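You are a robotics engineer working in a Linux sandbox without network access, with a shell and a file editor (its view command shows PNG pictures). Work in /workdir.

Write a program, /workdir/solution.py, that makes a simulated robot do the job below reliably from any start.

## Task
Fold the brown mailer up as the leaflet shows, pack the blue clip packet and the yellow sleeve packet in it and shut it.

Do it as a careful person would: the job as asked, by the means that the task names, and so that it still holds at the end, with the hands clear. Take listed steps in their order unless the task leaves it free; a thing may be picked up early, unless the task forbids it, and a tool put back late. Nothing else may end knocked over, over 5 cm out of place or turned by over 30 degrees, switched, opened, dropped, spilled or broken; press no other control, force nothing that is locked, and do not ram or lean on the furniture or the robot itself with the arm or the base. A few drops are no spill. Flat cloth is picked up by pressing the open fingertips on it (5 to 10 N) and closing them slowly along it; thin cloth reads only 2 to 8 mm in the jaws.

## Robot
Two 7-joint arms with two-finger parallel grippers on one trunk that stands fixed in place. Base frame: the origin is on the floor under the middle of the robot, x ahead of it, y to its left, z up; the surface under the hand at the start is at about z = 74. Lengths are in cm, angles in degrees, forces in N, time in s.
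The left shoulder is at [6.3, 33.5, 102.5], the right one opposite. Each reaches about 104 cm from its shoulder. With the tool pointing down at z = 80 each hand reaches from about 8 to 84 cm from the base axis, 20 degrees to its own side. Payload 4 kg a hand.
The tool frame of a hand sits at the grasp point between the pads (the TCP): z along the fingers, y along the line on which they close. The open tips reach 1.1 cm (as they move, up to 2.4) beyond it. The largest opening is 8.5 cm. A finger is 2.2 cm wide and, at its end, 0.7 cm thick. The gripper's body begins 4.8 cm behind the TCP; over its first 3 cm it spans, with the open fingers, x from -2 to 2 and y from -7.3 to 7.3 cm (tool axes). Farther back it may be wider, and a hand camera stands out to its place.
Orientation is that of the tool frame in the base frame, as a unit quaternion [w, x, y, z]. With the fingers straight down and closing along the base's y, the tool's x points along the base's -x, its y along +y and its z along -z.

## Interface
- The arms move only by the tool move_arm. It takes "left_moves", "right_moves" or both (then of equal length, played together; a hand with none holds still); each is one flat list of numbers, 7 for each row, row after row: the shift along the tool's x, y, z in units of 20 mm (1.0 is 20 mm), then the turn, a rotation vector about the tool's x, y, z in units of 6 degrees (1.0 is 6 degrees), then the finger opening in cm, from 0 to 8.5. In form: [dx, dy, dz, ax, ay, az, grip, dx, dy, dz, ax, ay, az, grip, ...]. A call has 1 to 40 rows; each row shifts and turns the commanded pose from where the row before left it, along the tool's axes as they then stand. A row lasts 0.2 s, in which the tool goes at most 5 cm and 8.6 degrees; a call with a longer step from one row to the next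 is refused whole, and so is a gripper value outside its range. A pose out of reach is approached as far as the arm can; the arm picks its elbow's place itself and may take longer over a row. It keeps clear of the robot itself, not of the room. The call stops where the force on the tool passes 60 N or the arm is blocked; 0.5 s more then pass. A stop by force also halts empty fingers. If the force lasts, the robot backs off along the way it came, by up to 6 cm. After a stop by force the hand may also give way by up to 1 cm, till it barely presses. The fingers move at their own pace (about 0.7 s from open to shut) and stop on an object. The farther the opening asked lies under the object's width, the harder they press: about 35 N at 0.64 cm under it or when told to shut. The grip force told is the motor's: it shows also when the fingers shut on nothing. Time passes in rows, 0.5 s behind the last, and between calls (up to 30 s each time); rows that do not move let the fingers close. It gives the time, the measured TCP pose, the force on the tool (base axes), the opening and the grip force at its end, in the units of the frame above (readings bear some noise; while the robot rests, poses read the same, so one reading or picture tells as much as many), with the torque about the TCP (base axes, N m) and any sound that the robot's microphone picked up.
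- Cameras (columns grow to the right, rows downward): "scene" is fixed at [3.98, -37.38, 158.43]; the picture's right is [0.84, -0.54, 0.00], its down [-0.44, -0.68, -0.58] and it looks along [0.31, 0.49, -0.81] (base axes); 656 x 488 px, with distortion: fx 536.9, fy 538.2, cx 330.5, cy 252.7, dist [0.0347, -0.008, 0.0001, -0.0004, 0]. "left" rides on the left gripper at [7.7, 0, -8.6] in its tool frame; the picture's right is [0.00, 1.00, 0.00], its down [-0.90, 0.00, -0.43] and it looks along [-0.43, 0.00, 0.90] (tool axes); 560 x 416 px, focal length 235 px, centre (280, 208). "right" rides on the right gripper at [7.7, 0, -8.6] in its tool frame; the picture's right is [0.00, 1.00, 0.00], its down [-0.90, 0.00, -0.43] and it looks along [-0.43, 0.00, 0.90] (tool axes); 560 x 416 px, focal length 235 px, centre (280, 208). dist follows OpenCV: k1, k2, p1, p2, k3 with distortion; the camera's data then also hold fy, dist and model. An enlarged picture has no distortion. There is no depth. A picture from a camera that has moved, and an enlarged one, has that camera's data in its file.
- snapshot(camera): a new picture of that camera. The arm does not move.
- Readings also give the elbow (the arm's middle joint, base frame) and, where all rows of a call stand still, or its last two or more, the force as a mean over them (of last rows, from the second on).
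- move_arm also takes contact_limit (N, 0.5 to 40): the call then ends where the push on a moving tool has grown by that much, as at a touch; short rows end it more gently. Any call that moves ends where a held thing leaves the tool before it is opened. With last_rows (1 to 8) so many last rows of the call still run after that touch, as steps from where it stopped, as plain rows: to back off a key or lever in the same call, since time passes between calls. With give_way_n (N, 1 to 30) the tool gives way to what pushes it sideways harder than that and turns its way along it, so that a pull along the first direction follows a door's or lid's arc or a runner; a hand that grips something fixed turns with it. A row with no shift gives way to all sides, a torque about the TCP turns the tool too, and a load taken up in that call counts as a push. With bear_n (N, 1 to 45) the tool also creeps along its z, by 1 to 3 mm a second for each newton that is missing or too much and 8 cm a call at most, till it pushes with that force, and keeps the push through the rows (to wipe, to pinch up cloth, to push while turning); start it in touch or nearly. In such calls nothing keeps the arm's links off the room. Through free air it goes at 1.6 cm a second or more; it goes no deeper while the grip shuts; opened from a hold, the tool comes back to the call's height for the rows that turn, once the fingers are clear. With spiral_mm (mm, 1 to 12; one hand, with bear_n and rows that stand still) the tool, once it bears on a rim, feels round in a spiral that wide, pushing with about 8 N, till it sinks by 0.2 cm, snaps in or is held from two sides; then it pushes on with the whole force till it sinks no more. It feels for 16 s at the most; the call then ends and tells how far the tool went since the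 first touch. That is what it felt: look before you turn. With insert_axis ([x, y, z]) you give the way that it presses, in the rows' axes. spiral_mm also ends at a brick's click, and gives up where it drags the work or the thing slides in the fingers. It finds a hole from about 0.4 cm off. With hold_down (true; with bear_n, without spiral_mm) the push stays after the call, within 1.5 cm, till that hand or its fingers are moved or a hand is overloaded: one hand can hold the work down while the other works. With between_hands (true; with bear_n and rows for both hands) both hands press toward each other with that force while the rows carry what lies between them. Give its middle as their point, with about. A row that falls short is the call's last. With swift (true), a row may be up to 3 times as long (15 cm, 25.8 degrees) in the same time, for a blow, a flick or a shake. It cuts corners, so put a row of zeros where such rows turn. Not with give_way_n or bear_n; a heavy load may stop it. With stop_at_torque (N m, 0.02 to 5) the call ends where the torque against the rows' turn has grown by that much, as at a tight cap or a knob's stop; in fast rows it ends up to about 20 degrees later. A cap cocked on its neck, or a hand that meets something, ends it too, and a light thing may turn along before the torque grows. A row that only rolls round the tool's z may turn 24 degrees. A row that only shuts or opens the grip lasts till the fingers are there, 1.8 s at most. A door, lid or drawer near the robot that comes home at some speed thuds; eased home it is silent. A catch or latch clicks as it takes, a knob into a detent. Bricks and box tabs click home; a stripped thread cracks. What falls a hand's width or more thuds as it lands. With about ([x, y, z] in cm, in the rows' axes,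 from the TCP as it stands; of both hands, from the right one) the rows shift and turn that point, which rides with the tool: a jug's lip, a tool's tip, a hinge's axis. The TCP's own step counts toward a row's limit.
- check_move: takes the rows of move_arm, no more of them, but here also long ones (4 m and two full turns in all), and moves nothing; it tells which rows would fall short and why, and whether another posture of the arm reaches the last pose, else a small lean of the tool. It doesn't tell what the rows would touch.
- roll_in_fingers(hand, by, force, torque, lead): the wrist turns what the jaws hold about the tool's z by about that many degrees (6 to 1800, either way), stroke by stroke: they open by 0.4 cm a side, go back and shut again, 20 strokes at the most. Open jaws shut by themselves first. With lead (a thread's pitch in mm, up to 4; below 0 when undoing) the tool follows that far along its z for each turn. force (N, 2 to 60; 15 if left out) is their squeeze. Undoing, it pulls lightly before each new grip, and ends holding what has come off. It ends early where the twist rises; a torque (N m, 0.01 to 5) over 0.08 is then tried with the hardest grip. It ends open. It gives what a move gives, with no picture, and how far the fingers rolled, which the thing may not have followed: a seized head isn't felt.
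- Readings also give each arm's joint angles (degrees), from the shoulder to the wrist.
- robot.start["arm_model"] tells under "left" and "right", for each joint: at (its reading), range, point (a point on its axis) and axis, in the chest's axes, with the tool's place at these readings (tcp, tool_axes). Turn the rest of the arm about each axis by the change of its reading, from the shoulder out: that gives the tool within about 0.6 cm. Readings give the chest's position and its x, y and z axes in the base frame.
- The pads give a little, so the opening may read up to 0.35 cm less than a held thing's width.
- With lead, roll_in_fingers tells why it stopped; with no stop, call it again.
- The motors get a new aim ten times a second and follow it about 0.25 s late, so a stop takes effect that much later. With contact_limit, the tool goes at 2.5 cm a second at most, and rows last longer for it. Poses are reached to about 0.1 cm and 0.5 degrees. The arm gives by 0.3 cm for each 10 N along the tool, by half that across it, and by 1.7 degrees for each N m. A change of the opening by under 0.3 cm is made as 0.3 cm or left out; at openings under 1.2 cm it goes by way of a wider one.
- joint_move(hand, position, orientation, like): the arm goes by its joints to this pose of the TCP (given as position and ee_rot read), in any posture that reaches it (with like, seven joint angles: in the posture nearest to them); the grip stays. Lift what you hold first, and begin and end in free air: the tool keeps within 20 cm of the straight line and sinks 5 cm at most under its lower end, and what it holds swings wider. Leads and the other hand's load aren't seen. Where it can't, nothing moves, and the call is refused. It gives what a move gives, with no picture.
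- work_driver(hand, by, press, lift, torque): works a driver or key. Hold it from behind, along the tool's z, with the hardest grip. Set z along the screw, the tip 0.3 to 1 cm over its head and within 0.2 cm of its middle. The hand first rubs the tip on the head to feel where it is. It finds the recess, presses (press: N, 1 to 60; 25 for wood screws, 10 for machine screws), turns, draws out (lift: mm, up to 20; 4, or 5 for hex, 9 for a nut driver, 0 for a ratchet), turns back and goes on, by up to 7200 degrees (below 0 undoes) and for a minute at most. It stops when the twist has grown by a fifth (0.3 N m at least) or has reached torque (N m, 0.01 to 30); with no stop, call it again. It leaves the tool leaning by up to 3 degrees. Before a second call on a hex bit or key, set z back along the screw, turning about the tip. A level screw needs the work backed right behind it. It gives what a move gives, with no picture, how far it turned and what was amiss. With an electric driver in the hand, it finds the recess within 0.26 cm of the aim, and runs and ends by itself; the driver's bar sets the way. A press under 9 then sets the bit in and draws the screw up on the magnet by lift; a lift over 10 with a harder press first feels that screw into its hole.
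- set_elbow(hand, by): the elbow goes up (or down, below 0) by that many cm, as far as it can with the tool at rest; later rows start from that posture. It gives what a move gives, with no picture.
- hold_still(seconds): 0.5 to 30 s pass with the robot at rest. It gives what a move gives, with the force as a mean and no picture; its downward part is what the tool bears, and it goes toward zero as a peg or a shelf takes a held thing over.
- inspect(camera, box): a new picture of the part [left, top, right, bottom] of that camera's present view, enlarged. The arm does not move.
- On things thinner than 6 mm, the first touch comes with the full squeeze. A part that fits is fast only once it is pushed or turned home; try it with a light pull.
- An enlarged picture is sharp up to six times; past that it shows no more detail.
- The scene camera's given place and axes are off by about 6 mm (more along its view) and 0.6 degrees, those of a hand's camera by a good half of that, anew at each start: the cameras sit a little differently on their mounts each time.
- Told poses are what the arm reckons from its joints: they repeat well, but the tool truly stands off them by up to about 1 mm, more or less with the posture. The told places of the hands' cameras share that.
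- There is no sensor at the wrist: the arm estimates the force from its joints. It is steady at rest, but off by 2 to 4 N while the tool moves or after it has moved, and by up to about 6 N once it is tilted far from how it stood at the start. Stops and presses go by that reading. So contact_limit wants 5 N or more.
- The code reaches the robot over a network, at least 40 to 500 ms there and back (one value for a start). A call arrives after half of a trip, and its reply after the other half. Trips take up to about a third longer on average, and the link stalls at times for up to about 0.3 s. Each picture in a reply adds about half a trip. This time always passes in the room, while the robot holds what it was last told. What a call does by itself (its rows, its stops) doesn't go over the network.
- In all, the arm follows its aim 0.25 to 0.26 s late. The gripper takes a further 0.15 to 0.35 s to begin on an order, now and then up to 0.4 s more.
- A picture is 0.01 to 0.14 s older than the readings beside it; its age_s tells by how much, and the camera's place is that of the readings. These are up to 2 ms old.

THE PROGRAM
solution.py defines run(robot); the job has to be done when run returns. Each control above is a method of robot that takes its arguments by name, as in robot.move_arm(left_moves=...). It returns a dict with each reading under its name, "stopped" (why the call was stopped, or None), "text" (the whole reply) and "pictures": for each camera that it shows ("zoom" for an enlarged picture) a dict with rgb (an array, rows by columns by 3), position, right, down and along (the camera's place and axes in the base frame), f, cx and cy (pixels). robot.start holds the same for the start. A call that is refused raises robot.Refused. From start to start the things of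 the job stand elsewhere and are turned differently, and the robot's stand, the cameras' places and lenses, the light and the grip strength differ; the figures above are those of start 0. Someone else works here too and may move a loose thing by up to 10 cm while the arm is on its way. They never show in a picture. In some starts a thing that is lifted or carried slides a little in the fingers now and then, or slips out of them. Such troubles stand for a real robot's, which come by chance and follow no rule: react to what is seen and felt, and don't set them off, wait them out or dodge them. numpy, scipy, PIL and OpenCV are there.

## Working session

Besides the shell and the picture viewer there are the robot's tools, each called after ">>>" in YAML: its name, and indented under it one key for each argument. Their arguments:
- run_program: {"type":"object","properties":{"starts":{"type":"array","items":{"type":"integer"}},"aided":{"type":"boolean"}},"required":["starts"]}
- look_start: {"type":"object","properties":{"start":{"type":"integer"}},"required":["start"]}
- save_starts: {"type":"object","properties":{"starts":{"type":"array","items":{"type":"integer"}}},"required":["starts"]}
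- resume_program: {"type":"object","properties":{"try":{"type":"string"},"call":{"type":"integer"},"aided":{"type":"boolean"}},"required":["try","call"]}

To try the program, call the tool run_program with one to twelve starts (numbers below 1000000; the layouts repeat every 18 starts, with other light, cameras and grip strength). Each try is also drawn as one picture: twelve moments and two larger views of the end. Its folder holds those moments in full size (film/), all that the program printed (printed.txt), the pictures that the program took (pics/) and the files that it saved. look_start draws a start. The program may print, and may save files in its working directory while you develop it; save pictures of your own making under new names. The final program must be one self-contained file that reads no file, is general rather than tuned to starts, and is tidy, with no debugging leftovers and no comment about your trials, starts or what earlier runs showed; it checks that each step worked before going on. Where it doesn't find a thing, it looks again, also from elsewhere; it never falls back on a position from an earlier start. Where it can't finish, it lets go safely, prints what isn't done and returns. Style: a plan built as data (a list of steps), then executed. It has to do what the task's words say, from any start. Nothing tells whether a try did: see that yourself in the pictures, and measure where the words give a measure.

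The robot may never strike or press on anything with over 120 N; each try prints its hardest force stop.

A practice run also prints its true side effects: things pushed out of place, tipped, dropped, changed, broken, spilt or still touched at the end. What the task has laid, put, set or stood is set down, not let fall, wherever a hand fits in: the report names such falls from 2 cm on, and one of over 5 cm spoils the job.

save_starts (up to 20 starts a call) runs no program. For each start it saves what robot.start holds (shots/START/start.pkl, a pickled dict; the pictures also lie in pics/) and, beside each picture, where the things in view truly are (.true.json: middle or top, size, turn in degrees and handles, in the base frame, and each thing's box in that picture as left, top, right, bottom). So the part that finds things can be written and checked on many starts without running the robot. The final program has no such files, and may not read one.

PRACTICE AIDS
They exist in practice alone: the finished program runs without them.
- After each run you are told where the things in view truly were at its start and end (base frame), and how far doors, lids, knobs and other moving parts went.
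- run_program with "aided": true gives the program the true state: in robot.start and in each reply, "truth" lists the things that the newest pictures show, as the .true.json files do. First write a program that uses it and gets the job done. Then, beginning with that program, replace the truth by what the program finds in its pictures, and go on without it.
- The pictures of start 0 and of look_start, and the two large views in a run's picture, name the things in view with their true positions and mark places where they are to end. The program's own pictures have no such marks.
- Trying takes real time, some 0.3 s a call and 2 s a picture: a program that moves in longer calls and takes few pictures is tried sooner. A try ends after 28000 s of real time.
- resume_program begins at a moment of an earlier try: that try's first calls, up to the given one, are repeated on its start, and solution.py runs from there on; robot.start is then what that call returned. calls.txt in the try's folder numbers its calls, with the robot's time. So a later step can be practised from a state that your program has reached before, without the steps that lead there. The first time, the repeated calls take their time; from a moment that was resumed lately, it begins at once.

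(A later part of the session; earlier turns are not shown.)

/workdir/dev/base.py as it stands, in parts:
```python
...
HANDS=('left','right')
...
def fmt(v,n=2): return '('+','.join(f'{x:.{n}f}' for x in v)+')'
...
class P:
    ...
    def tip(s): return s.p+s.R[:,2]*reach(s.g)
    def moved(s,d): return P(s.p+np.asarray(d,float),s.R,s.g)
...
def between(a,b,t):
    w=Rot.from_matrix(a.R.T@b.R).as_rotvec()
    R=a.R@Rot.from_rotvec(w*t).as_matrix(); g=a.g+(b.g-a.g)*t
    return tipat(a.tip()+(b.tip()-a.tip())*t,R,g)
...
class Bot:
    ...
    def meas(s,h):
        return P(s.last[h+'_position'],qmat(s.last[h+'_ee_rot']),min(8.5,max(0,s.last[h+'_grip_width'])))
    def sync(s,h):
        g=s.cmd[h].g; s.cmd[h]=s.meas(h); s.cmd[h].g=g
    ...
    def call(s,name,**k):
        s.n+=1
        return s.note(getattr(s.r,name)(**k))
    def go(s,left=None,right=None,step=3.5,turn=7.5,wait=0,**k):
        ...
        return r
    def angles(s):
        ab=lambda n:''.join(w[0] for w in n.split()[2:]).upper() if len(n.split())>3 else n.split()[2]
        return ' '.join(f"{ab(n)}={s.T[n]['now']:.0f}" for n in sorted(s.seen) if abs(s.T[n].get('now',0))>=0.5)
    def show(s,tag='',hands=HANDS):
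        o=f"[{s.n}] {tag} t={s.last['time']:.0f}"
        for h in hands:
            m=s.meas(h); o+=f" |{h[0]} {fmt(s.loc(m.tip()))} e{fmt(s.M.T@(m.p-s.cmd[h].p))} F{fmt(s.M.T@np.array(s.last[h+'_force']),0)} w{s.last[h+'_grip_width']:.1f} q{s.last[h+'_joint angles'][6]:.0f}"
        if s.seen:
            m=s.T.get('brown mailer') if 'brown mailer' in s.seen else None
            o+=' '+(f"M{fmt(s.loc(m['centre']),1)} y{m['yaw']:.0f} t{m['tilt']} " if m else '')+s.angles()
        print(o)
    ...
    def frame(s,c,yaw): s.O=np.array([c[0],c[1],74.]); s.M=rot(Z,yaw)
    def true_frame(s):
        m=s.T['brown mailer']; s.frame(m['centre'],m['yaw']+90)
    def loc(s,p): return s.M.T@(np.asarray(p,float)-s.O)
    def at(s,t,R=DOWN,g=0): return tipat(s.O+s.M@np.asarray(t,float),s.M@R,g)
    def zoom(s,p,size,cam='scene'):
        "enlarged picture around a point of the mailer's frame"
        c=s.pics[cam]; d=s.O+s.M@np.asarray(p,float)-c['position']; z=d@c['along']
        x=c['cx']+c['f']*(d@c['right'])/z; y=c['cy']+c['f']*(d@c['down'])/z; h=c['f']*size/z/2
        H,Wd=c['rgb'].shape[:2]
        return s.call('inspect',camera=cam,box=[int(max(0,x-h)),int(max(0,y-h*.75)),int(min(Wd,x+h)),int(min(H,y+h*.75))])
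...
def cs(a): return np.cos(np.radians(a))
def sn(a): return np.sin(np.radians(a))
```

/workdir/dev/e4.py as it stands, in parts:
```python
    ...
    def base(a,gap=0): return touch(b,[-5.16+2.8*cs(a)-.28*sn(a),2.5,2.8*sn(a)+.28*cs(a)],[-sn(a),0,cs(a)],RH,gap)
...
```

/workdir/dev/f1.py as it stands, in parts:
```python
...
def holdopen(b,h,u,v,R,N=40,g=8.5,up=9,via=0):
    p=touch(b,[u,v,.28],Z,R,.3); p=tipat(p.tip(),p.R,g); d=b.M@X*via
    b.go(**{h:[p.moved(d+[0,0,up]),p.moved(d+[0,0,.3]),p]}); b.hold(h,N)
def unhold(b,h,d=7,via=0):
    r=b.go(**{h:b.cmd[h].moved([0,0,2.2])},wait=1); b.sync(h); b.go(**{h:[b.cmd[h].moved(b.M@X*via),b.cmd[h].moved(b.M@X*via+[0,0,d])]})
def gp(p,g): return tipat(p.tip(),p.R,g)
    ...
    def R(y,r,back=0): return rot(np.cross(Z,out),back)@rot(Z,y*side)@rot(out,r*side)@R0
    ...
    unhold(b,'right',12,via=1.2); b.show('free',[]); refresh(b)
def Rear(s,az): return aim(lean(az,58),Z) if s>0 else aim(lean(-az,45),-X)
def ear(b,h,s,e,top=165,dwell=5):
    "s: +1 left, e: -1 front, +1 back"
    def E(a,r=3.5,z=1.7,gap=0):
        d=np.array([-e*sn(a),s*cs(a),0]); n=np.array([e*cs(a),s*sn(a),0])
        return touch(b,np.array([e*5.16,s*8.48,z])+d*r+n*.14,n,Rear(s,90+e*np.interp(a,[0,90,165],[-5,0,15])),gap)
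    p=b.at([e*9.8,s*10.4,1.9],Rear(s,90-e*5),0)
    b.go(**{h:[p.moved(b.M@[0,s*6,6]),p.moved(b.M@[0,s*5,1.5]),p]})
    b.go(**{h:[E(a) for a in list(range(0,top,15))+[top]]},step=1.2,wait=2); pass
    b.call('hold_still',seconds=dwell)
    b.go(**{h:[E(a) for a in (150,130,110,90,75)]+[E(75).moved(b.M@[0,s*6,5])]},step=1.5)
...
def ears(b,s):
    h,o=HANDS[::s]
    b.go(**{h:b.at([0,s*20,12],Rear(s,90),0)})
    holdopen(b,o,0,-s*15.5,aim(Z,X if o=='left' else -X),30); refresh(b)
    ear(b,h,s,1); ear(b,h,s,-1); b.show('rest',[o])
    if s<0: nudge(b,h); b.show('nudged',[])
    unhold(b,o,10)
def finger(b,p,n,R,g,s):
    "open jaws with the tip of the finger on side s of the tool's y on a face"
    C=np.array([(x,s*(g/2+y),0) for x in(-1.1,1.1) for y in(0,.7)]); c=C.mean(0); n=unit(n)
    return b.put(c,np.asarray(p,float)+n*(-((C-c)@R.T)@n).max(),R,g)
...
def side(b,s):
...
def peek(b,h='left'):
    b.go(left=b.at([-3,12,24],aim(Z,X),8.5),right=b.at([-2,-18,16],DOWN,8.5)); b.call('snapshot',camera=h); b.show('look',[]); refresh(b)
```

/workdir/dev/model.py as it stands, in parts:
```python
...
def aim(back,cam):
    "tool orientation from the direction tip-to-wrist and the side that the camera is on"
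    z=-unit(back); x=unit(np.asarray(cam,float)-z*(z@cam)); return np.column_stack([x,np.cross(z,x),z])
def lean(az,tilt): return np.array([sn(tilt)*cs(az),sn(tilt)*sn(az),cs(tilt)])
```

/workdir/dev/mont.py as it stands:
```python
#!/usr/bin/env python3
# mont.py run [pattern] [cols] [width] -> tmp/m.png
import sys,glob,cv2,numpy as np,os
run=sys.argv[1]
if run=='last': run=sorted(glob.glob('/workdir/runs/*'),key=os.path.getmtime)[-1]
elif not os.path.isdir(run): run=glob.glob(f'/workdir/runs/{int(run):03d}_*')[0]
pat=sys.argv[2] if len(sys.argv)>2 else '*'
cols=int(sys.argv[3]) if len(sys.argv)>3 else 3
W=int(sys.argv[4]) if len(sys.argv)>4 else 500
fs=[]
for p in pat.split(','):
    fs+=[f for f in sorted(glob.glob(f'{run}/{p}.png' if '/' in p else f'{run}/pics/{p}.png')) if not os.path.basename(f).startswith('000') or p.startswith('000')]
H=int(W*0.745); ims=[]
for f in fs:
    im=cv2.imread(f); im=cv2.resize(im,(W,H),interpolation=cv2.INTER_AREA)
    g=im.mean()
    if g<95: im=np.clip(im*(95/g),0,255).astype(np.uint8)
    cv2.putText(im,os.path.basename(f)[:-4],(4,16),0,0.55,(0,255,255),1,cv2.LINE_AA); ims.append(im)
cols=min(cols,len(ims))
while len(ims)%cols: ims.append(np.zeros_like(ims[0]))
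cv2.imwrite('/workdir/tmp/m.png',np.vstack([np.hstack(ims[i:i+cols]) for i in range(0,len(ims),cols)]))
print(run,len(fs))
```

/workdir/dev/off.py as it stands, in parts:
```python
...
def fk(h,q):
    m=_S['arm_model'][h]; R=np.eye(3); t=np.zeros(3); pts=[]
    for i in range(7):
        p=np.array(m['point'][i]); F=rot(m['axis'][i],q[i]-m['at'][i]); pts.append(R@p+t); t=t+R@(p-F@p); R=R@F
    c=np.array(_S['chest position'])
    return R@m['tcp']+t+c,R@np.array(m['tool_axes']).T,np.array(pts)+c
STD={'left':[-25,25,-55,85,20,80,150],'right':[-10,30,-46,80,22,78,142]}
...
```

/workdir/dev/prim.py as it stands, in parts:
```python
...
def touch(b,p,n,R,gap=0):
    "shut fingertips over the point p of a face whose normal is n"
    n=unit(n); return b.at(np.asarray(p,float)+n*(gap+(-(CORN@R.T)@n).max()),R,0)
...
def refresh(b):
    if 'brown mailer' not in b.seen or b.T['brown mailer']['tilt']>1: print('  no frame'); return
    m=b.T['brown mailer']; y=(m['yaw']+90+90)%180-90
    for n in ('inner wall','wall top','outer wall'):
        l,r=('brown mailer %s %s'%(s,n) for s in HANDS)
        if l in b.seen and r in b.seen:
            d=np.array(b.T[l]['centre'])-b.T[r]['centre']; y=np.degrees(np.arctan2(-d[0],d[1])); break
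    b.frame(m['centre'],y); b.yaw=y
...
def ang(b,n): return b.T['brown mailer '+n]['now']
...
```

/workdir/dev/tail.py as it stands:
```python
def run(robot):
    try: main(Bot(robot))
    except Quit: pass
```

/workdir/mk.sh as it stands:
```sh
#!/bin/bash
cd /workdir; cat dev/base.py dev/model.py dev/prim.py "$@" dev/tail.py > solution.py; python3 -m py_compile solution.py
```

View /workdir/tmp/m.png

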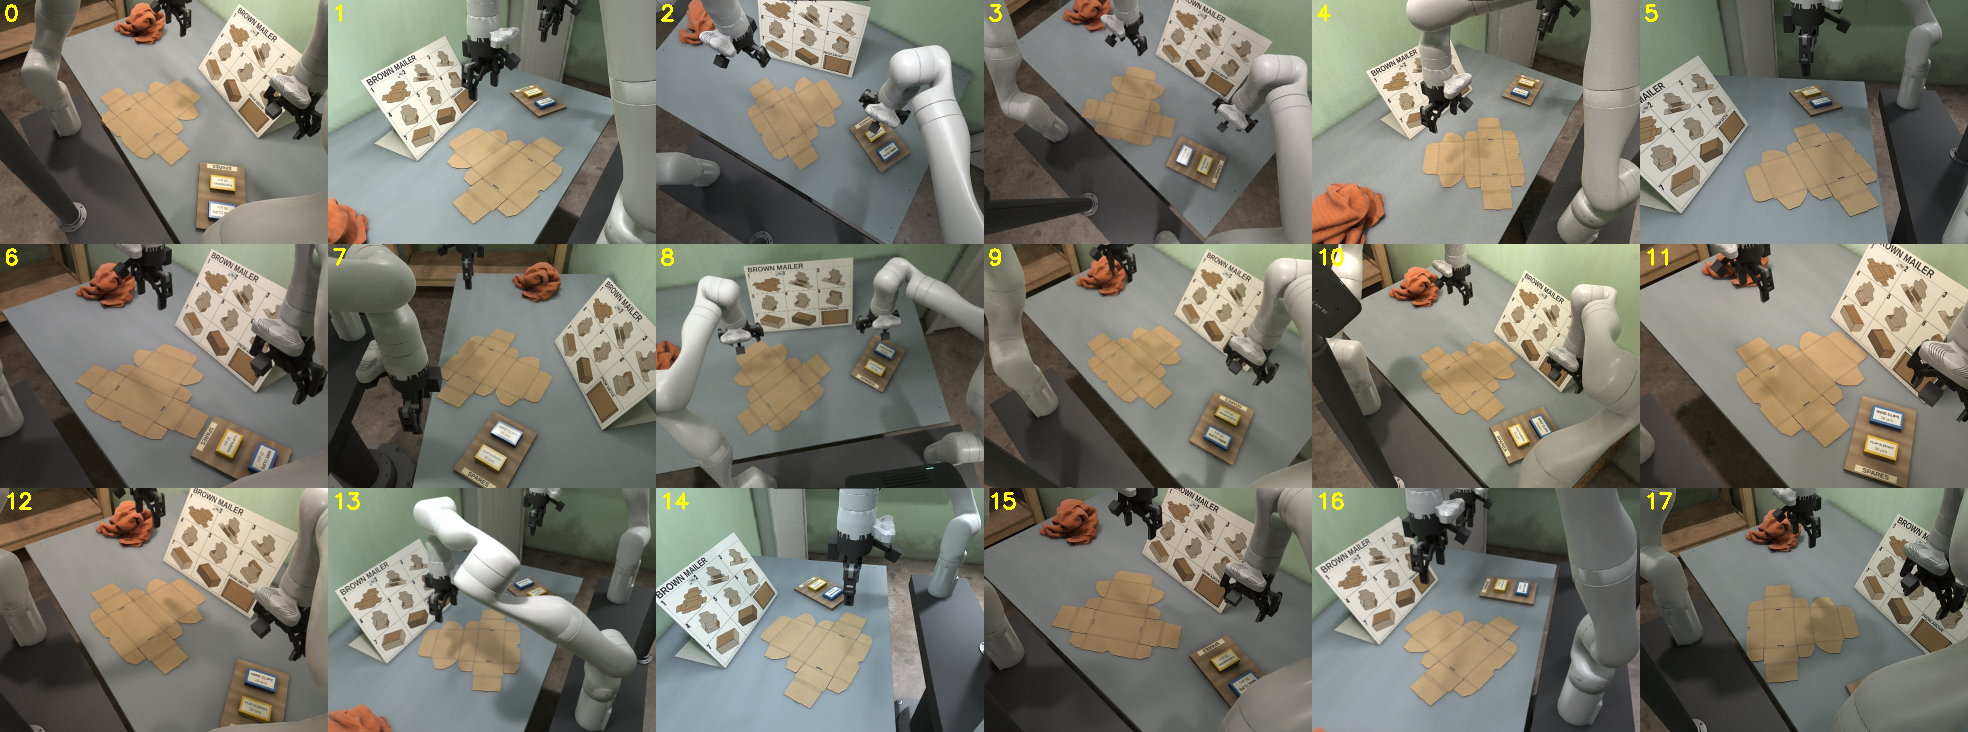

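```bash
cd /workdir; cat >> dev/f1.py <<'E'
def shift(b,x,y,yaw):
    h='right'; R=aim(Z,-X); a=ang(b,'front wall'); u=-5.16-3.5*cs(a)
    p=lambda g,z: b.at([u,-3,z],R,g)
    b.go(right=[p(4.5,11),p(4.5,2.6)]); b.go(right=p(0,2.6),wait=2); b.show('pinched',[h]); refresh(b)
    q=b.loc(b.cmd[h].tip()); b.frame([x,y],yaw)
    b.go(right=b.at(q,R,0),step=1.5,turn=3,wait=1); b.show('moved',[h])
    b.go(right=[gp(b.cmd[h],4.5)]*3+[gp(b.cmd[h],4.5).moved([0,0,9])]); refresh(b); b.show('free',[])
E
sed -i 's/def ear(b,h,s,e,top=165,dwell=5)/def ear(b,h,s,e,top=172,dwell=5)/; s/def E(a,r=3.5,z=1.7,gap=0)/def E(a,r=3.6,z=1.6,gap=0)/' dev/f1.py
cat > dev/m.py <<'E'
def main(b):
    b.true_frame(); b.call('snapshot',camera='left'); refresh(b)
    shift(b,48,20,5); peek(b); ears(b,1); ears(b,-1); peek(b); side(b,1); peek(b)
E
./mk.sh dev/f1.py dev/m.py
```

```text
(no output)
```

>>> resume_program:
  try: "044_start10"
  call: 35
  aided: true

```text
start 10: the program ran to its end; ended at 88 s after 2 calls; force stops 0; side effects: mailer front is still touched; picture: runs/045_start10/film.png
truly, at the start (base frame, cm): brown mailer middle [39.0, 18.6, 74.1], turned -91.0 degrees; blue clip packet middle [45.9, -17.6, 76.2], turned -109.0 degrees; brown mailer inside top [39.4, 18.6, 74.3], turned -91.0 degrees; yellow sleeve packet middle [37.4, -14.7, 76.2], turned -109.0 degrees; brown mailer left lid wing middle [55.2, 28.3, 74.1], turned to 0.0 degrees (shut 90.0, open 0.0); brown mailer left back ear middle [47.1, 29.3, 74.1], turned to 0.0 degrees (shut 90.0, open 0.0); spares work board middle [40.7, -15.8, 74.7], turned -109.0 degrees; brown mailer left wall top middle [39.2, 33.7, 74.1], turned to -0.0 degrees (shut 90.0, open 0.0); brown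 mailer left inner wall middle [39.3, 36.9, 74.1], turned to -0.0 degrees (shut 90.0, open 0.0); brown mailer left outer wall middle [39.2, 30.4, 74.1], turned to -0.0 degrees (shut 90.0, open 0.0); brown mailer lid middle [55.1, 18.4, 74.1], turned to -0.0 degrees (shut 90.0, open 0.0); brown mailer back wall middle [47.2, 18.5, 74.1], turned to -0.0 degrees (shut 90.0, open 0.0); brown mailer tuck flap middle [62.7, 18.3, 74.1], turned to -0.0 degrees (shut 90.0, open 0.0); brown mailer left front ear middle [31.2, 29.5, 74.1], turned to -0.0 degrees (shut 90.0, open 0.0); brown mailer right inner wall middle [38.8, 0.4, 74.1], turned to -0.0 degrees (shut 90.0, open 0.0); brown mailer right wall top middle [38.8, 3.6, 74.1], turned to -0.0 degrees (shut 90.0, open 0.0)
truly, at the end (base frame, cm): brown mailer middle [39.9, 18.3, 74.2], turned -95.0 degrees; blue clip packet middle [45.9, -17.6, 76.2], turned -109.0 degrees; brown mailer inside top [40.3, 18.3, 74.4], turned -95.0 degrees; yellow sleeve packet middle [37.4, -14.7, 76.2], turned -109.0 degrees; brown mailer front wall middle [34.3, 18.9, 77.0], turned to 80.1 degrees (shut 90.0, open 0.0); brown mailer right front ear middle [32.1, 8.7, 76.7], turned to -35.6 degrees (shut 90.0, open 0.0); brown mailer back wall middle [45.2, 17.9, 77.3], turned to 86.0 degrees (shut 90.0, open 0.0); brown mailer right outer wall middle [38.9, 6.6, 74.3], turned to 1.0 degrees (shut 90.0, open 0.0); brown mailer left front ear middle [33.9, 29.2, 76.7], turned to -35.7 degrees (shut 90.0, open 0.0); brown mailer right wall top middle [38.6, 3.3, 74.3], turned to -0.0 degrees (shut 90.0, open 0.0); brown mailer lid middle [48.4, 17.6, 84.2], turned to -33.9 degrees (shut 90.0, open 0.0); brown mailer right back ear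 middle [45.7, 7.5, 77.0], turned to -39.8 degrees (shut 90.0, open 0.0); brown mailer right lid wing middle [47.5, 7.8, 84.2], turned to 0.0 degrees (shut 90.0, open 0.0); brown mailer right inner wall middle [38.3, 0.1, 74.4], turned to -0.0 degrees (shut 90.0, open 0.0); brown mailer left outer wall middle [41.0, 30.1, 74.2], turned to 0.1 degrees (shut 90.0, open 0.0); brown mailer left lid wing middle [48.9, 27.3, 84.5], turned to 12.8 degrees (shut 90.0, open 0.0)
truly, parts that move: brown mailer left lid wing turns from 90 (shut) to 0 (open) degrees: 0 at the start, 0 to 30.9 on the way, 12.8 at the end; brown mailer left back ear turns from 90 (shut) to 0 (open) degrees: 0 at the start, -76.1 to 0.1 on the way, -39.8 at the end; brown mailer left wall top turns from 90 (shut) to 0 (open) degrees: -0 at the start, -0 to -0 on the way, -0 at the end; brown mailer left inner wall turns from 90 (shut) to 0 (open) degrees: -0 at the start, -0 to -0 on the way, -0 at the end; brown mailer left outer wall turns from 90 (shut) to 0 (open) degrees: -0 at the start, -0 to 0.8 on the way, 0.1 at the end; brown mailer lid turns from 90 (shut) to 0 (open) degrees: -0 at the start, -76.6 to 7.8 on the way, -33.9 at the end; brown mailer back wall turns from 90 (shut) to 0 (open) degrees: -0 at the start, -0 to 160.5 on the way, 86 at the end; brown mailer tuck flap turns from 90 (shut) to 0 (open) degrees: -0 at the start, -0 to 0.1 on the way, 0.1 at the end
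[2] SHORT t=88 |l (-3.00,11.99,23.90) e(-0.05,-0.05,0.04) F(-1,-3,-1) w8.5 q-5 |r (-5.91,-3.38,5.57) e(-0.21,-0.31,2.87) F(-8,-19,53) w5.1 q94 M(0.0,0.0,0.2) y-95 t1 BW=86 FW=80 LFE=-36 LLW=13 lid=-34 RBE=-40 RFE=-36 ROW=1
{'right': [44.8, 52.2, -30.9, 76.5, 28.6, 60.9, 94.3]}
```

```bash
cd /workdir; sed -i "s/h='right'; R=aim(Z,-X); a=ang(b,'front wall')/h='right'; R=aim(Z,Y); a=ang(b,'front wall')/" dev/f1.py; ./mk.sh dev/f1.py dev/m.py
```

```text
(no output)
```

>>> resume_program:
  try: "044_start10"
  call: 35
  aided: true

```text
start 10: the program ran to its end; ended at 196 s after 35 calls; force stops 0; side effects: mailer left side is still touched; mailer left inner is still touched; picture: runs/046_start10/film.png
truly, at the start (base frame, cm): brown mailer middle [39.0, 18.6, 74.1], turned -91.0 degrees; blue clip packet middle [45.9, -17.6, 76.2], turned -109.0 degrees; brown mailer inside top [39.4, 18.6, 74.3], turned -91.0 degrees; yellow sleeve packet middle [37.4, -14.7, 76.2], turned -109.0 degrees; brown mailer left lid wing middle [55.2, 28.3, 74.1], turned to 0.0 degrees (shut 90.0, open 0.0); brown mailer left back ear middle [47.1, 29.3, 74.1], turned to 0.0 degrees (shut 90.0, open 0.0); spares work board middle [40.7, -15.8, 74.7], turned -109.0 degrees; brown mailer left wall top middle [39.2, 33.7, 74.1], turned to -0.0 degrees (shut 90.0, open 0.0); brown mailer left inner wall middle [39.3, 36.9, 74.1], turned to -0.0 degrees (shut 90.0, open 0.0); brown mailer left outer wall middle [39.2, 30.4, 74.1], turned to -0.0 degrees (shut 90.0, open 0.0); brown mailer lid middle [55.1, 18.4, 74.1], turned to -0.0 degrees (shut 90.0, open 0.0); brown mailer back wall middle [47.2, 18.5, 74.1], turned to -0.0 degrees (shut 90.0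, open 0.0); brown mailer tuck flap middle [62.7, 18.3, 74.1], turned to -0.0 degrees (shut 90.0, open 0.0); brown mailer left front ear middle [31.2, 29.5, 74.1], turned to -0.0 degrees (shut 90.0, open 0.0); brown mailer right inner wall middle [38.8, 0.4, 74.1], turned to -0.0 degrees (shut 90.0, open 0.0); brown mailer right wall top middle [38.8, 3.6, 74.1], turned to -0.0 degrees (shut 90.0, open 0.0)
truly, at the end (base frame, cm): brown mailer middle [48.0, 20.1, 74.1], turned -85.0 degrees; blue clip packet middle [45.9, -17.6, 76.2], turned -109.0 degrees; brown mailer inside top [48.4, 20.1, 74.3], turned -85.0 degrees; yellow sleeve packet middle [37.4, -14.7, 76.2], turned -109.0 degrees; brown mailer left wall top middle [46.7, 35.1, 74.1], turned to 0.2 degrees (shut 90.0, open 0.0); brown mailer left inner wall middle [46.4, 38.3, 74.1], turned to -0.2 degrees (shut 90.0, open 0.0); brown mailer left outer wall middle [47.0, 31.8, 74.1], turned to -0.0 degrees (shut 90.0, open 0.0); brown mailer left front ear middle [44.3, 28.0, 77.0], turned to 96.3 degrees (shut 90.0, open 0.0); brown mailer left back ear middle [50.4, 28.6, 77.1], turned to 96.6 degrees (shut 90.0, open 0.0); brown mailer tuck flap middle [62.5, 21.4, 88.8], turned to 0.1 degrees (shut 90.0, open 0.0); brown mailer left lid wing middle [55.9, 30.6, 83.9], turned to 12.6 degrees (shut 90.0, open 0.0); brown mailer lid middle [57.1, 20.9, 83.5], turned to -41.6 degrees (shut 90.0, open 0.0); brown mailer right lid wing middle [58.1, 11.1, 83.5], turned to -0.3 degrees (shut 90.0, open 0.0); brown mailer front wall middle [42.8, 19.6, 77.1], turned to 88.8 degrees (shut 90.0, open 0.0); brown mailer back wall middle [53.4, 20.6, 77.1], turned to 86.0 degrees (shut 90.0, open 0.0); brown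 mailer right back ear middle [55.7, 10.5, 76.8], turned to -40.0 degrees (shut 90.0, open 0.0)
truly, parts that move: brown mailer left lid wing turns from 90 (shut) to 0 (open) degrees: 0 at the start, 0 to 12.8 on the way, 12.6 at the end; brown mailer left back ear turns from 90 (shut) to 0 (open) degrees: 0 at the start, -39.8 to 164.7 on the way, 96.6 at the end; brown mailer left wall top turns from 90 (shut) to 0 (open) degrees: -0 at the start, -0 to 0.2 on the way, 0.2 at the end; brown mailer left inner wall turns from 90 (shut) to 0 (open) degrees: -0 at the start, -0.2 to -0 on the way, -0.2 at the end; brown mailer left outer wall turns from 90 (shut) to 0 (open) degrees: -0 at the start, -0 to 1.6 on the way, -0 at the end; brown mailer lid turns from 90 (shut) to 0 (open) degrees: -0 at the start, -41.6 to -0 on the way, -41.6 at the end; brown mailer back wall turns from 90 (shut) to 0 (open) degrees: -0 at the start, -0 to 91.1 on the way, 86 at the end; brown mailer tuck flap turns from 90 (shut) to 0 (open) degrees: -0 at the start, -0 to 0.1 on the way, 0.1 at the end
[3] pinched t=92 |r (-5.67,-3.13,2.54) e(0.03,-0.13,-0.05) F(-0,0,3) w0.3 q18 M(-0.5,0.1,0.2) y-95 t0 BW=85 FW=90 LBE=-40 LFE=-36 lid=-34 RBE=-40 RFE=-36
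[4] moved t=94 |r (-5.24,-3.11,2.54) e(-0.05,-0.07,-0.05) F(-1,0,1) w0.3 q34 M(-0.1,0.1,0.2) y-85 t0 BW=83 FW=90 LBE=-40 LFE=-36 lid=-35 RBE=-40 RFE=-36
[5] free t=97 M(0.0,0.0,0.1) y-85 t0 BW=83 FW=88 LFE=-36 LLW=13 lid=-35 RBE=-40 RFE=-36
[7] look t=101 M(0.0,0.0,0.1) y-85 t0 BW=83 FW=88 LFE=-36 LLW=13 lid=-35 RBE=-40 RFE=-36
[18] rest t=140 |r (0.12,-15.51,0.19) e(0.10,0.10,-0.05) F(-6,-4,29) w8.7 q121 M(0.0,0.0,0.1) y-85 t0 LBE=97 LFE=96 LLW=13 RBE=-39 RFE=-36
[31] rest t=185 |l (0.01,15.51,0.18) e(0.04,-0.02,-0.01) F(-7,-1,29) w8.6 q-14 M(0.1,-0.0,0.1) y-85 t0 LBE=97 LFE=96 LLW=13 RBE=-40 RFE=97
[33] nudge t=191 |r (-6.02,-3.14,4.46) e(-0.12,-0.14,0.09) F(-3,-1,2) w0.0 q118 M(0.1,-0.0,0.1) y-85 t0 BW=86 FW=93 LBE=97 LFE=96 LLW=13 RBE=-40 RFE=97
  NOTE 35 right hand out of reach, approached as far as the arm can: row 4 (row 4: joint 4 at its end (1 is at the shoulder); short by 0.7 cm and 0.0 degrees)
[35] SHORT t=196 |l (0.06,15.53,0.18) e(0.08,-0.01,-0.01) F(-6,-2,29) w8.6 q-14 |r (9.00,-3.16,22.38) e(-2.36,-0.16,4.26) F(-1,-0,1) w0.0 q141 M(0.1,-0.0,0.1) y-85 t0 BW=86 FW=89 LBE=97 LFE=96 LLW=13 lid=-42 RBE=-40
{'right': [40.7, 68.6, -30.3, 1.7, 21.8, 103.7, 140.8]}
```

```bash
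cd /workdir; cat runs/046_start10/calls.txt | tail -36 | tr '\n' ';'; ls runs/046_start10/film; python3 dev/mont.py 46 'film/0[6-9]*,film/1*' 3 640
```

```text
35 85.1 s snapshot;36 85.5 s snapshot;37 89.4 s move_arm;38 91.8 s move_arm;39 94.1 s move_arm;40 97.4 s move_arm;41 100.9 s move_arm;42 101.2 s snapshot;43 104.9 s move_arm;44 107.0 s move_arm;45 108.4 s move_arm;46 110.7 s move_arm;47 115.1 s move_arm;48 120.9 s hold_still;49 124.0 s move_arm;50 127.1 s move_arm;51 131.6 s move_arm;52 137.3 s hold_still;53 140.4 s move_arm;54 141.6 s move_arm;55 143.2 s move_arm;56 145.4 s move_arm;57 150.5 s move_arm;58 151.9 s move_arm;59 154.2 s move_arm;60 158.8 s move_arm;61 164.6 s hold_still;62 168.3 s move_arm;63 171.4 s move_arm;64 175.9 s move_arm;65 181.7 s hold_still;66 184.7 s move_arm;67 188.4 s move_arm;68 190.7 s move_arm;69 194.0 s move_arm;70 195.9 s move_arm;00_85s.png
01_92s.png
02_97s.png
03_111s.png
04_121s.png
05_132s.png
06_140s.png
07_151s.png
08_159s.png
09_182s.png
10_194s.png
11_196s.png
/workdir/runs/046_start10 6
```

View /workdir/tmp/m.png

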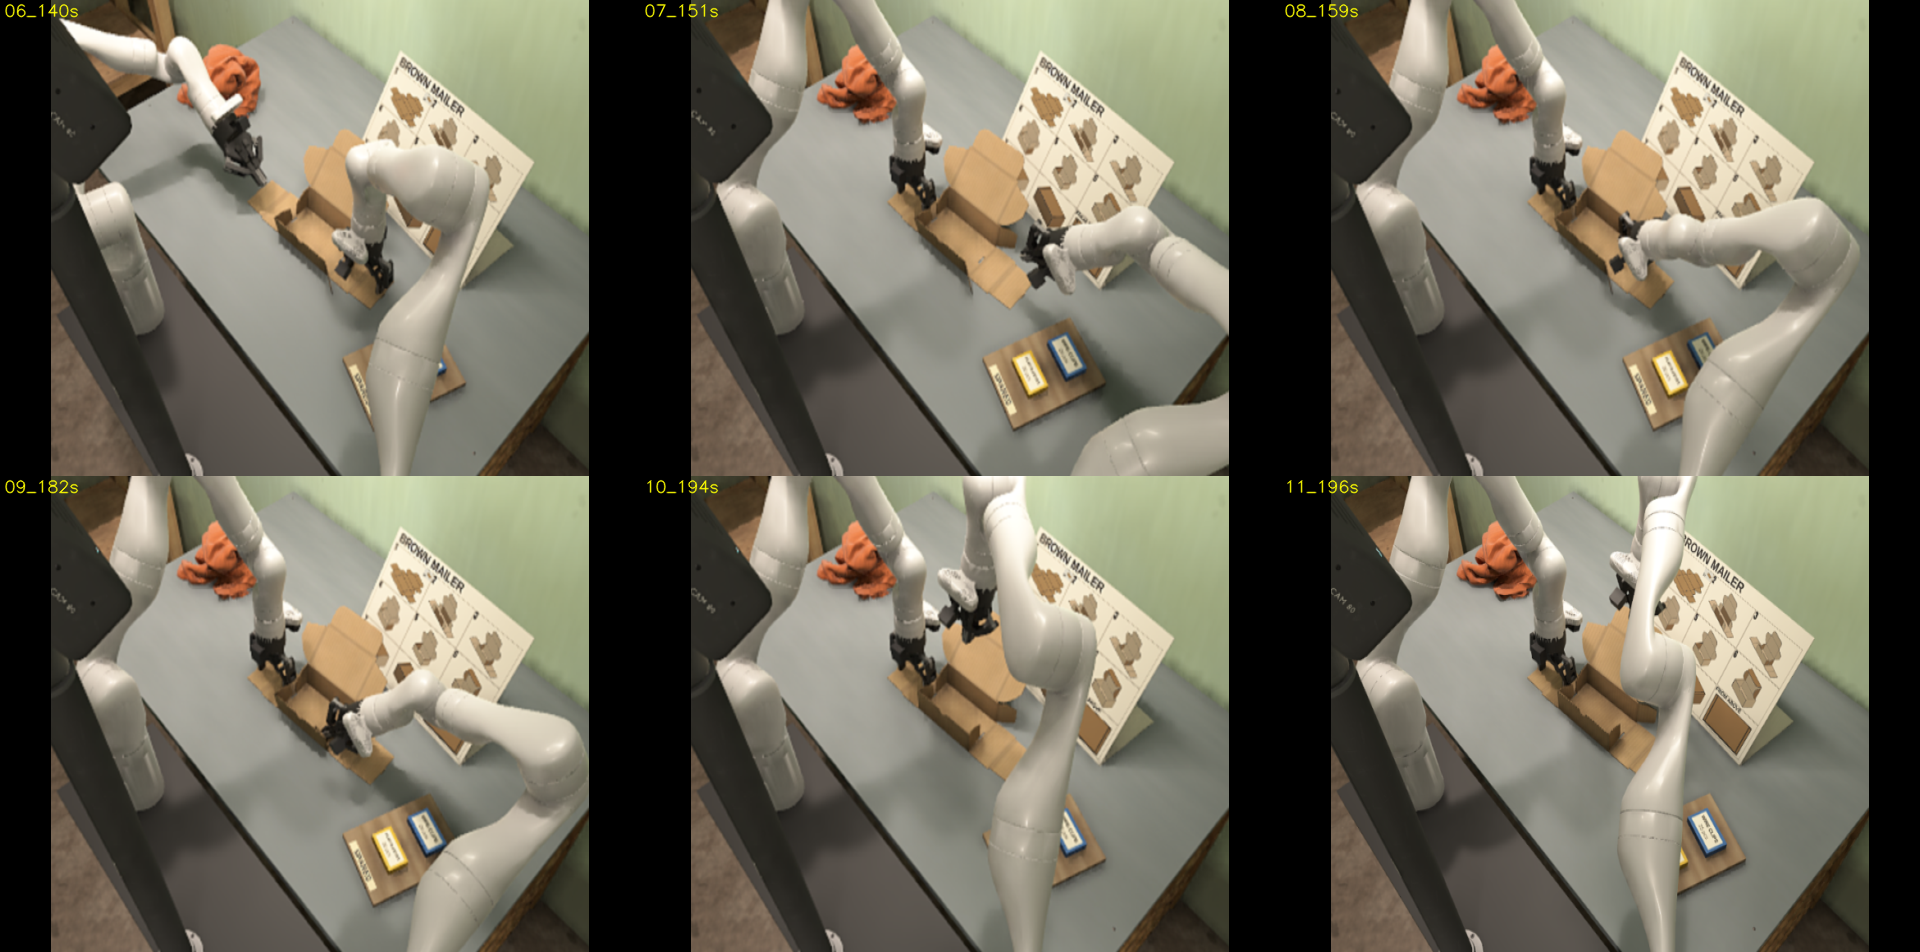

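```bash
cd /workdir; python3 - <<'E'
s=open('dev/base.py').read()
s=s.replace("    def angles(s):","""    def trace(s,h,poses,names='',**k):
        for i,p in enumerate(poses):
            s.go(**{h:p},**k); m=s.meas(h)
            print(' ',i,fmt(s.loc(m.tip())),'e'+fmt(s.M.T@(m.p-s.cmd[h].p)),'F'+fmt(s.M.T@np.array(s.last[h+'_force']),0),'w%.1f'%s.last[h+'_grip_width'],' '.join(a for a in s.angles().split() if a.split('=')[0] in names.split()),*([s.last['sound']] if s.last.get('sound') else []))
    def angles(s):""")
open('dev/base.py','w').write(s)
E
cat > dev/m.py <<'E'
def main(b):
    b.true_frame(); b.call('snapshot',camera='scene'); b.cmd['right'].g=0; b.cmd['left'].g=8.5; refresh(b); b.show()
    h='right'; s=-1; e=1
    def E(a,r=3.6,z=1.6,gap=0):
        d=np.array([-e*sn(a),s*cs(a),0]); n=np.array([e*cs(a),s*sn(a),0])
        return touch(b,np.array([e*5.16,s*8.48,z])+d*r+n*.14,n,Rear(s,90+e*np.interp(a,[0,90,165],[-5,0,15])),gap)
    b.zoom([5,-9,5],25)
    for a in (0,15,30,45):
        b.trace(h,[between(b.cmd[h],E(a),k) for k in (.33,.66,1)] if a==0 else [E(a)],'RBE BW lid RLW',step=1.2); b.zoom([5,-9,5],25)
E
./mk.sh dev/f1.py dev/m.py
```

```text
(no output)
```

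>>> resume_program:
  try: "046_start10"
  call: 59
  aided: true

```text
start 10: the program ran to its end; ended at 164 s after 12 calls; force stops 0; side effects: mailer left side is still touched; mailer left inner is still touched; picture: runs/047_start10/film.png
truly, at the start (base frame, cm): brown mailer middle [39.0, 18.6, 74.1], turned -91.0 degrees; blue clip packet middle [45.9, -17.6, 76.2], turned -109.0 degrees; brown mailer inside top [39.4, 18.6, 74.3], turned -91.0 degrees; yellow sleeve packet middle [37.4, -14.7, 76.2], turned -109.0 degrees; brown mailer left lid wing middle [55.2, 28.3, 74.1], turned to 0.0 degrees (shut 90.0, open 0.0); brown mailer left back ear middle [47.1, 29.3, 74.1], turned to 0.0 degrees (shut 90.0, open 0.0); spares work board middle [40.7, -15.8, 74.7], turned -109.0 degrees; brown mailer left wall top middle [39.2, 33.7, 74.1], turned to -0.0 degrees (shut 90.0, open 0.0); brown mailer left inner wall middle [39.3, 36.9, 74.1], turned to -0.0 degrees (shut 90.0, open 0.0); brown mailer left outer wall middle [39.2, 30.4, 74.1], turned to -0.0 degrees (shut 90.0, open 0.0); brown mailer lid middle [55.1, 18.4, 74.1], turned to -0.0 degrees (shut 90.0, open 0.0); brown mailer back wall middle [47.2, 18.5, 74.1], turned to -0.0 degrees (shut 90.0, open 0.0); brown mailer tuck flap middle [62.7, 18.3, 74.1], turned to -0.0 degrees (shut 90.0, open 0.0); brown mailer left front ear middle [31.2, 29.5, 74.1], turned to -0.0 degrees (shut 90.0, open 0.0); brown mailer right inner wall middle [38.8, 0.4, 74.1], turned to -0.0 degrees (shut 90.0, open 0.0); brown mailer right wall top middle [38.8, 3.6, 74.1], turned to -0.0 degrees (shut 90.0, open 0.0)
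truly, at the end (base frame, cm): brown mailer middle [47.9, 20.1, 74.2], turned -85.0 degrees; blue clip packet middle [45.9, -17.6, 76.2], turned -109.0 degrees; brown mailer inside top [48.3, 20.1, 74.3], turned -85.0 degrees; yellow sleeve packet middle [37.4, -14.7, 76.2], turned -109.0 degrees; brown mailer left wall top middle [46.6, 35.1, 74.1], turned to 0.2 degrees (shut 90.0, open 0.0); brown mailer left inner wall middle [46.3, 38.3, 74.1], turned to -0.2 degrees (shut 90.0, open 0.0); brown mailer left outer wall middle [46.9, 31.8, 74.1], turned to 0.0 degrees (shut 90.0, open 0.0); brown mailer right outer wall middle [49.0, 8.3, 74.2], turned to -0.1 degrees (shut 90.0, open 0.0); brown mailer right back ear middle [55.6, 10.5, 76.9], turned to -40.0 degrees (shut 90.0, open 0.0); brown mailer right wall top middle [49.3, 5.1, 74.2], turned to 0.1 degrees (shut 90.0, open 0.0); brown mailer right inner wall middle [49.6, 1.9, 74.2], turned to -0.1 degrees (shut 90.0, open 0.0); brown mailer left back ear middle [50.3, 28.6, 77.1], turned to 96.6 degrees (shut 90.0, open 0.0); brown mailer left front ear middle [43.8, 28.0, 77.3], turned to 96.4 degrees (shut 90.0, open 0.0); brown mailer right lid wing middle [57.8, 11.1, 83.7], turned to 1.4 degrees (shut 90.0, open 0.0); brown mailer right front ear middle [41.9, 9.2, 76.7], turned to -35.5 degrees (shut 90.0, open 0.0); brown mailer back wall middle [53.3, 20.6, 77.1], turned to 86.2 degrees (shut 90.0, open 0.0)
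truly, parts that move: brown mailer left lid wing turns from 90 (shut) to 0 (open) degrees: 0 at the start, 0 to 12.8 on the way, 12.7 at the end; brown mailer left back ear turns from 90 (shut) to 0 (open) degrees: 0 at the start, -39.8 to 164.7 on the way, 96.6 at the end; brown mailer left wall top turns from 90 (shut) to 0 (open) degrees: -0 at the start, -0 to 0.2 on the way, 0.2 at the end; brown mailer left inner wall turns from 90 (shut) to 0 (open) degrees: -0 at the start, -0.2 to -0 on the way, -0.2 at the end; brown mailer left outer wall turns from 90 (shut) to 0 (open) degrees: -0 at the start, -0 to 1.6 on the way, 0 at the end; brown mailer lid turns from 90 (shut) to 0 (open) degrees: -0 at the start, -35.1 to -0 on the way, -35.1 at the end; brown mailer back wall turns from 90 (shut) to 0 (open) degrees: -0 at the start, -0 to 92.7 on the way, 86.2 at the end; brown mailer tuck flap turns from 90 (shut) to 0 (open) degrees: -0 at the start, -0 to 0.1 on the way, 0.1 at the end
  no frame
[1]  t=154 |l (-0.02,15.54,0.19) e(0.00,0.00,0.00) F(-7,-1,30) w8.6 q-14 |r (10.16,-10.85,2.12) e(0.00,0.00,0.00) F(1,-6,4) w0.0 q160 M(0.0,0.0,0.4) y-85 t2 BW=91 LBE=97 LFE=96 LLW=13 LOW=2 RBE=-65 RLW=-13
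  0 (8.66,-10.97,1.84) e(-0.25,0.28,-0.11) F(1,-2,2) w0.0 BW=93 RBE=-65
  1 (7.27,-11.24,1.66) e(-0.40,0.43,-0.11) F(0,1,2) w0.0 BW=90 RBE=-55 RLW=1
  2 (6.06,-11.80,1.45) e(-0.34,0.29,-0.14) F(-1,1,2) w0.0 BW=86 RBE=-40 RLW=1
  0 (5.21,-11.93,1.42) e(-0.29,0.38,-0.17) F(-1,1,2) w0.0 RBE=-40 RLW=1
  0 (4.24,-11.90,1.49) e(-0.27,0.36,-0.11) F(-1,1,1) w0.0 RBE=-40 RLW=1
  0 (3.18,-11.57,1.48) e(-0.31,0.35,-0.11) F(-1,1,2) w0.0 BW=86 RBE=-40 RLW=1
```

```bash
cd /workdir; cat > tmp/k.py <<'E'
exec(open('dev/off.py').read())
for h in HANDS:
    q=np.array(STD[h],float); a,R,J=fk(h,q); print(h,J.round(1).tolist(),R.T@(J[5]-a),R.T@(J[6]-a))
    for q4 in (2,20,40,90,130,145):
        q[3]=q4; a,R,J=fk(h,q); print(q4,round(np.linalg.norm(J[5]-J[1]),1),end='; ')
    print()
E
python3 tmp/k.py
```

```text
left [[6.0, 33.0, 89.6], [5.8, 33.5, 102.5], [13.6, 37.8, 121.5], [21.3, 41.0, 140.8], [38.7, 30.0, 137.7], [47.7, 24.6, 135.9], [47.8, 24.4, 119.2]] [ -0.01   0.02 -30.95] [  0.     0.   -14.21]
2 73.5; 20 72.3; 40 69.0; 90 52.2; 130 32.2; 145 24.0; 
right [[6.0, -33.0, 89.6], [5.9, -33.5, 102.5], [16.2, -36.0, 120.7], [26.2, -37.3, 139.1], [42.4, -24.7, 135.4], [50.8, -18.6, 133.4], [51.1, -18.5, 116.6]] [ -0.01  -0.02 -30.95] [  0.   -0.  -14.2]
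2 73.5; 20 72.4; 40 69.0; 90 52.3; 130 32.2; 145 24.0; 
```

```bash
cd /workdir; python3 - <<'E'
s=open('dev/f1.py').read()
a=s.index('def Rear'); e=s.index('def finger')
s=s[:a]+'''def Rear(s,az,t=58): return aim(lean(s*az,t),Z)
def ear(b,h,s,e,top=172,dwell=5):
    "s: +1 left, e: -1 front, +1 back"
    def E(a,r=3.6,z=1.6,gap=0):
        d=np.array([-e*sn(a),s*cs(a),0]); n=np.array([e*cs(a),s*sn(a),0])
        return touch(b,np.array([e*5.16,s*8.48,z])+d*r+n*.14,n,Rear(s,90+e*np.interp(a,[0,90,165],[-5,0,15])),gap)
    p=b.at([e*11,s*10.6,1.7],Rear(s,90-e*5),0)
    b.go(**{h:[p.moved(b.M@[0,s*7,6]),p.moved(b.M@[0,s*5,1.5]),p]})
    b.go(**{h:[E(a) for a in list(range(0,top,15))+[top]]},step=1.2,wait=2)
    b.call('hold_still',seconds=dwell); b.show('ear',[h])
    b.go(**{h:[E(a) for a in (150,130,110,90,75)]+[E(75).moved(b.M@[0,s*6,5])]},step=1.5)
def nudge(b,h,s,e):
    R=Rear(s,90-e*5,64); p=lambda a,v: touch(b,[e*(5.3+3*cs(a)),s*v,3],e*X,R)
    b.go(**{h:[p(55,15).moved([0,0,4]),p(55,11).moved([0,0,.5]),p(55,7)]}); b.go(**{h:p(96,7)},step=.5,wait=2); b.show('nudge',[h])
    b.go(**{h:[p(60,7),p(60,11).moved([0,0,.5]),p(60,16).moved([0,0,5])]},step=2)
def ears(b,s):
    h,o=HANDS[::s]
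    b.go(**{h:b.at([0,s*20,12],Rear(s,90),0)}); b.sync(h)
    holdopen(b,o,0,-s*15.5,aim(Z,X if o=='left' else -X),30); refresh(b)
    ear(b,h,s,1); ear(b,h,s,-1); b.show('rest',[o])
    if s<0: nudge(b,h,s,-1); nudge(b,h,s,1); b.show('nudged',[])
    unhold(b,o,10)
'''+s[e:]
open('dev/f1.py','w').write(s)
E
sed -i 's/shift(b,48,20,5)/shift(b,44,19,5)/' dev/m.py; cat > dev/m.py <<'E'
def main(b):
    b.true_frame(); b.call('snapshot',camera='left'); refresh(b)
    shift(b,44,19,5); peek(b); ears(b,1); ears(b,-1); peek(b); side(b,1); peek(b)
E
./mk.sh dev/f1.py dev/m.py
```

```text
(no output)
```

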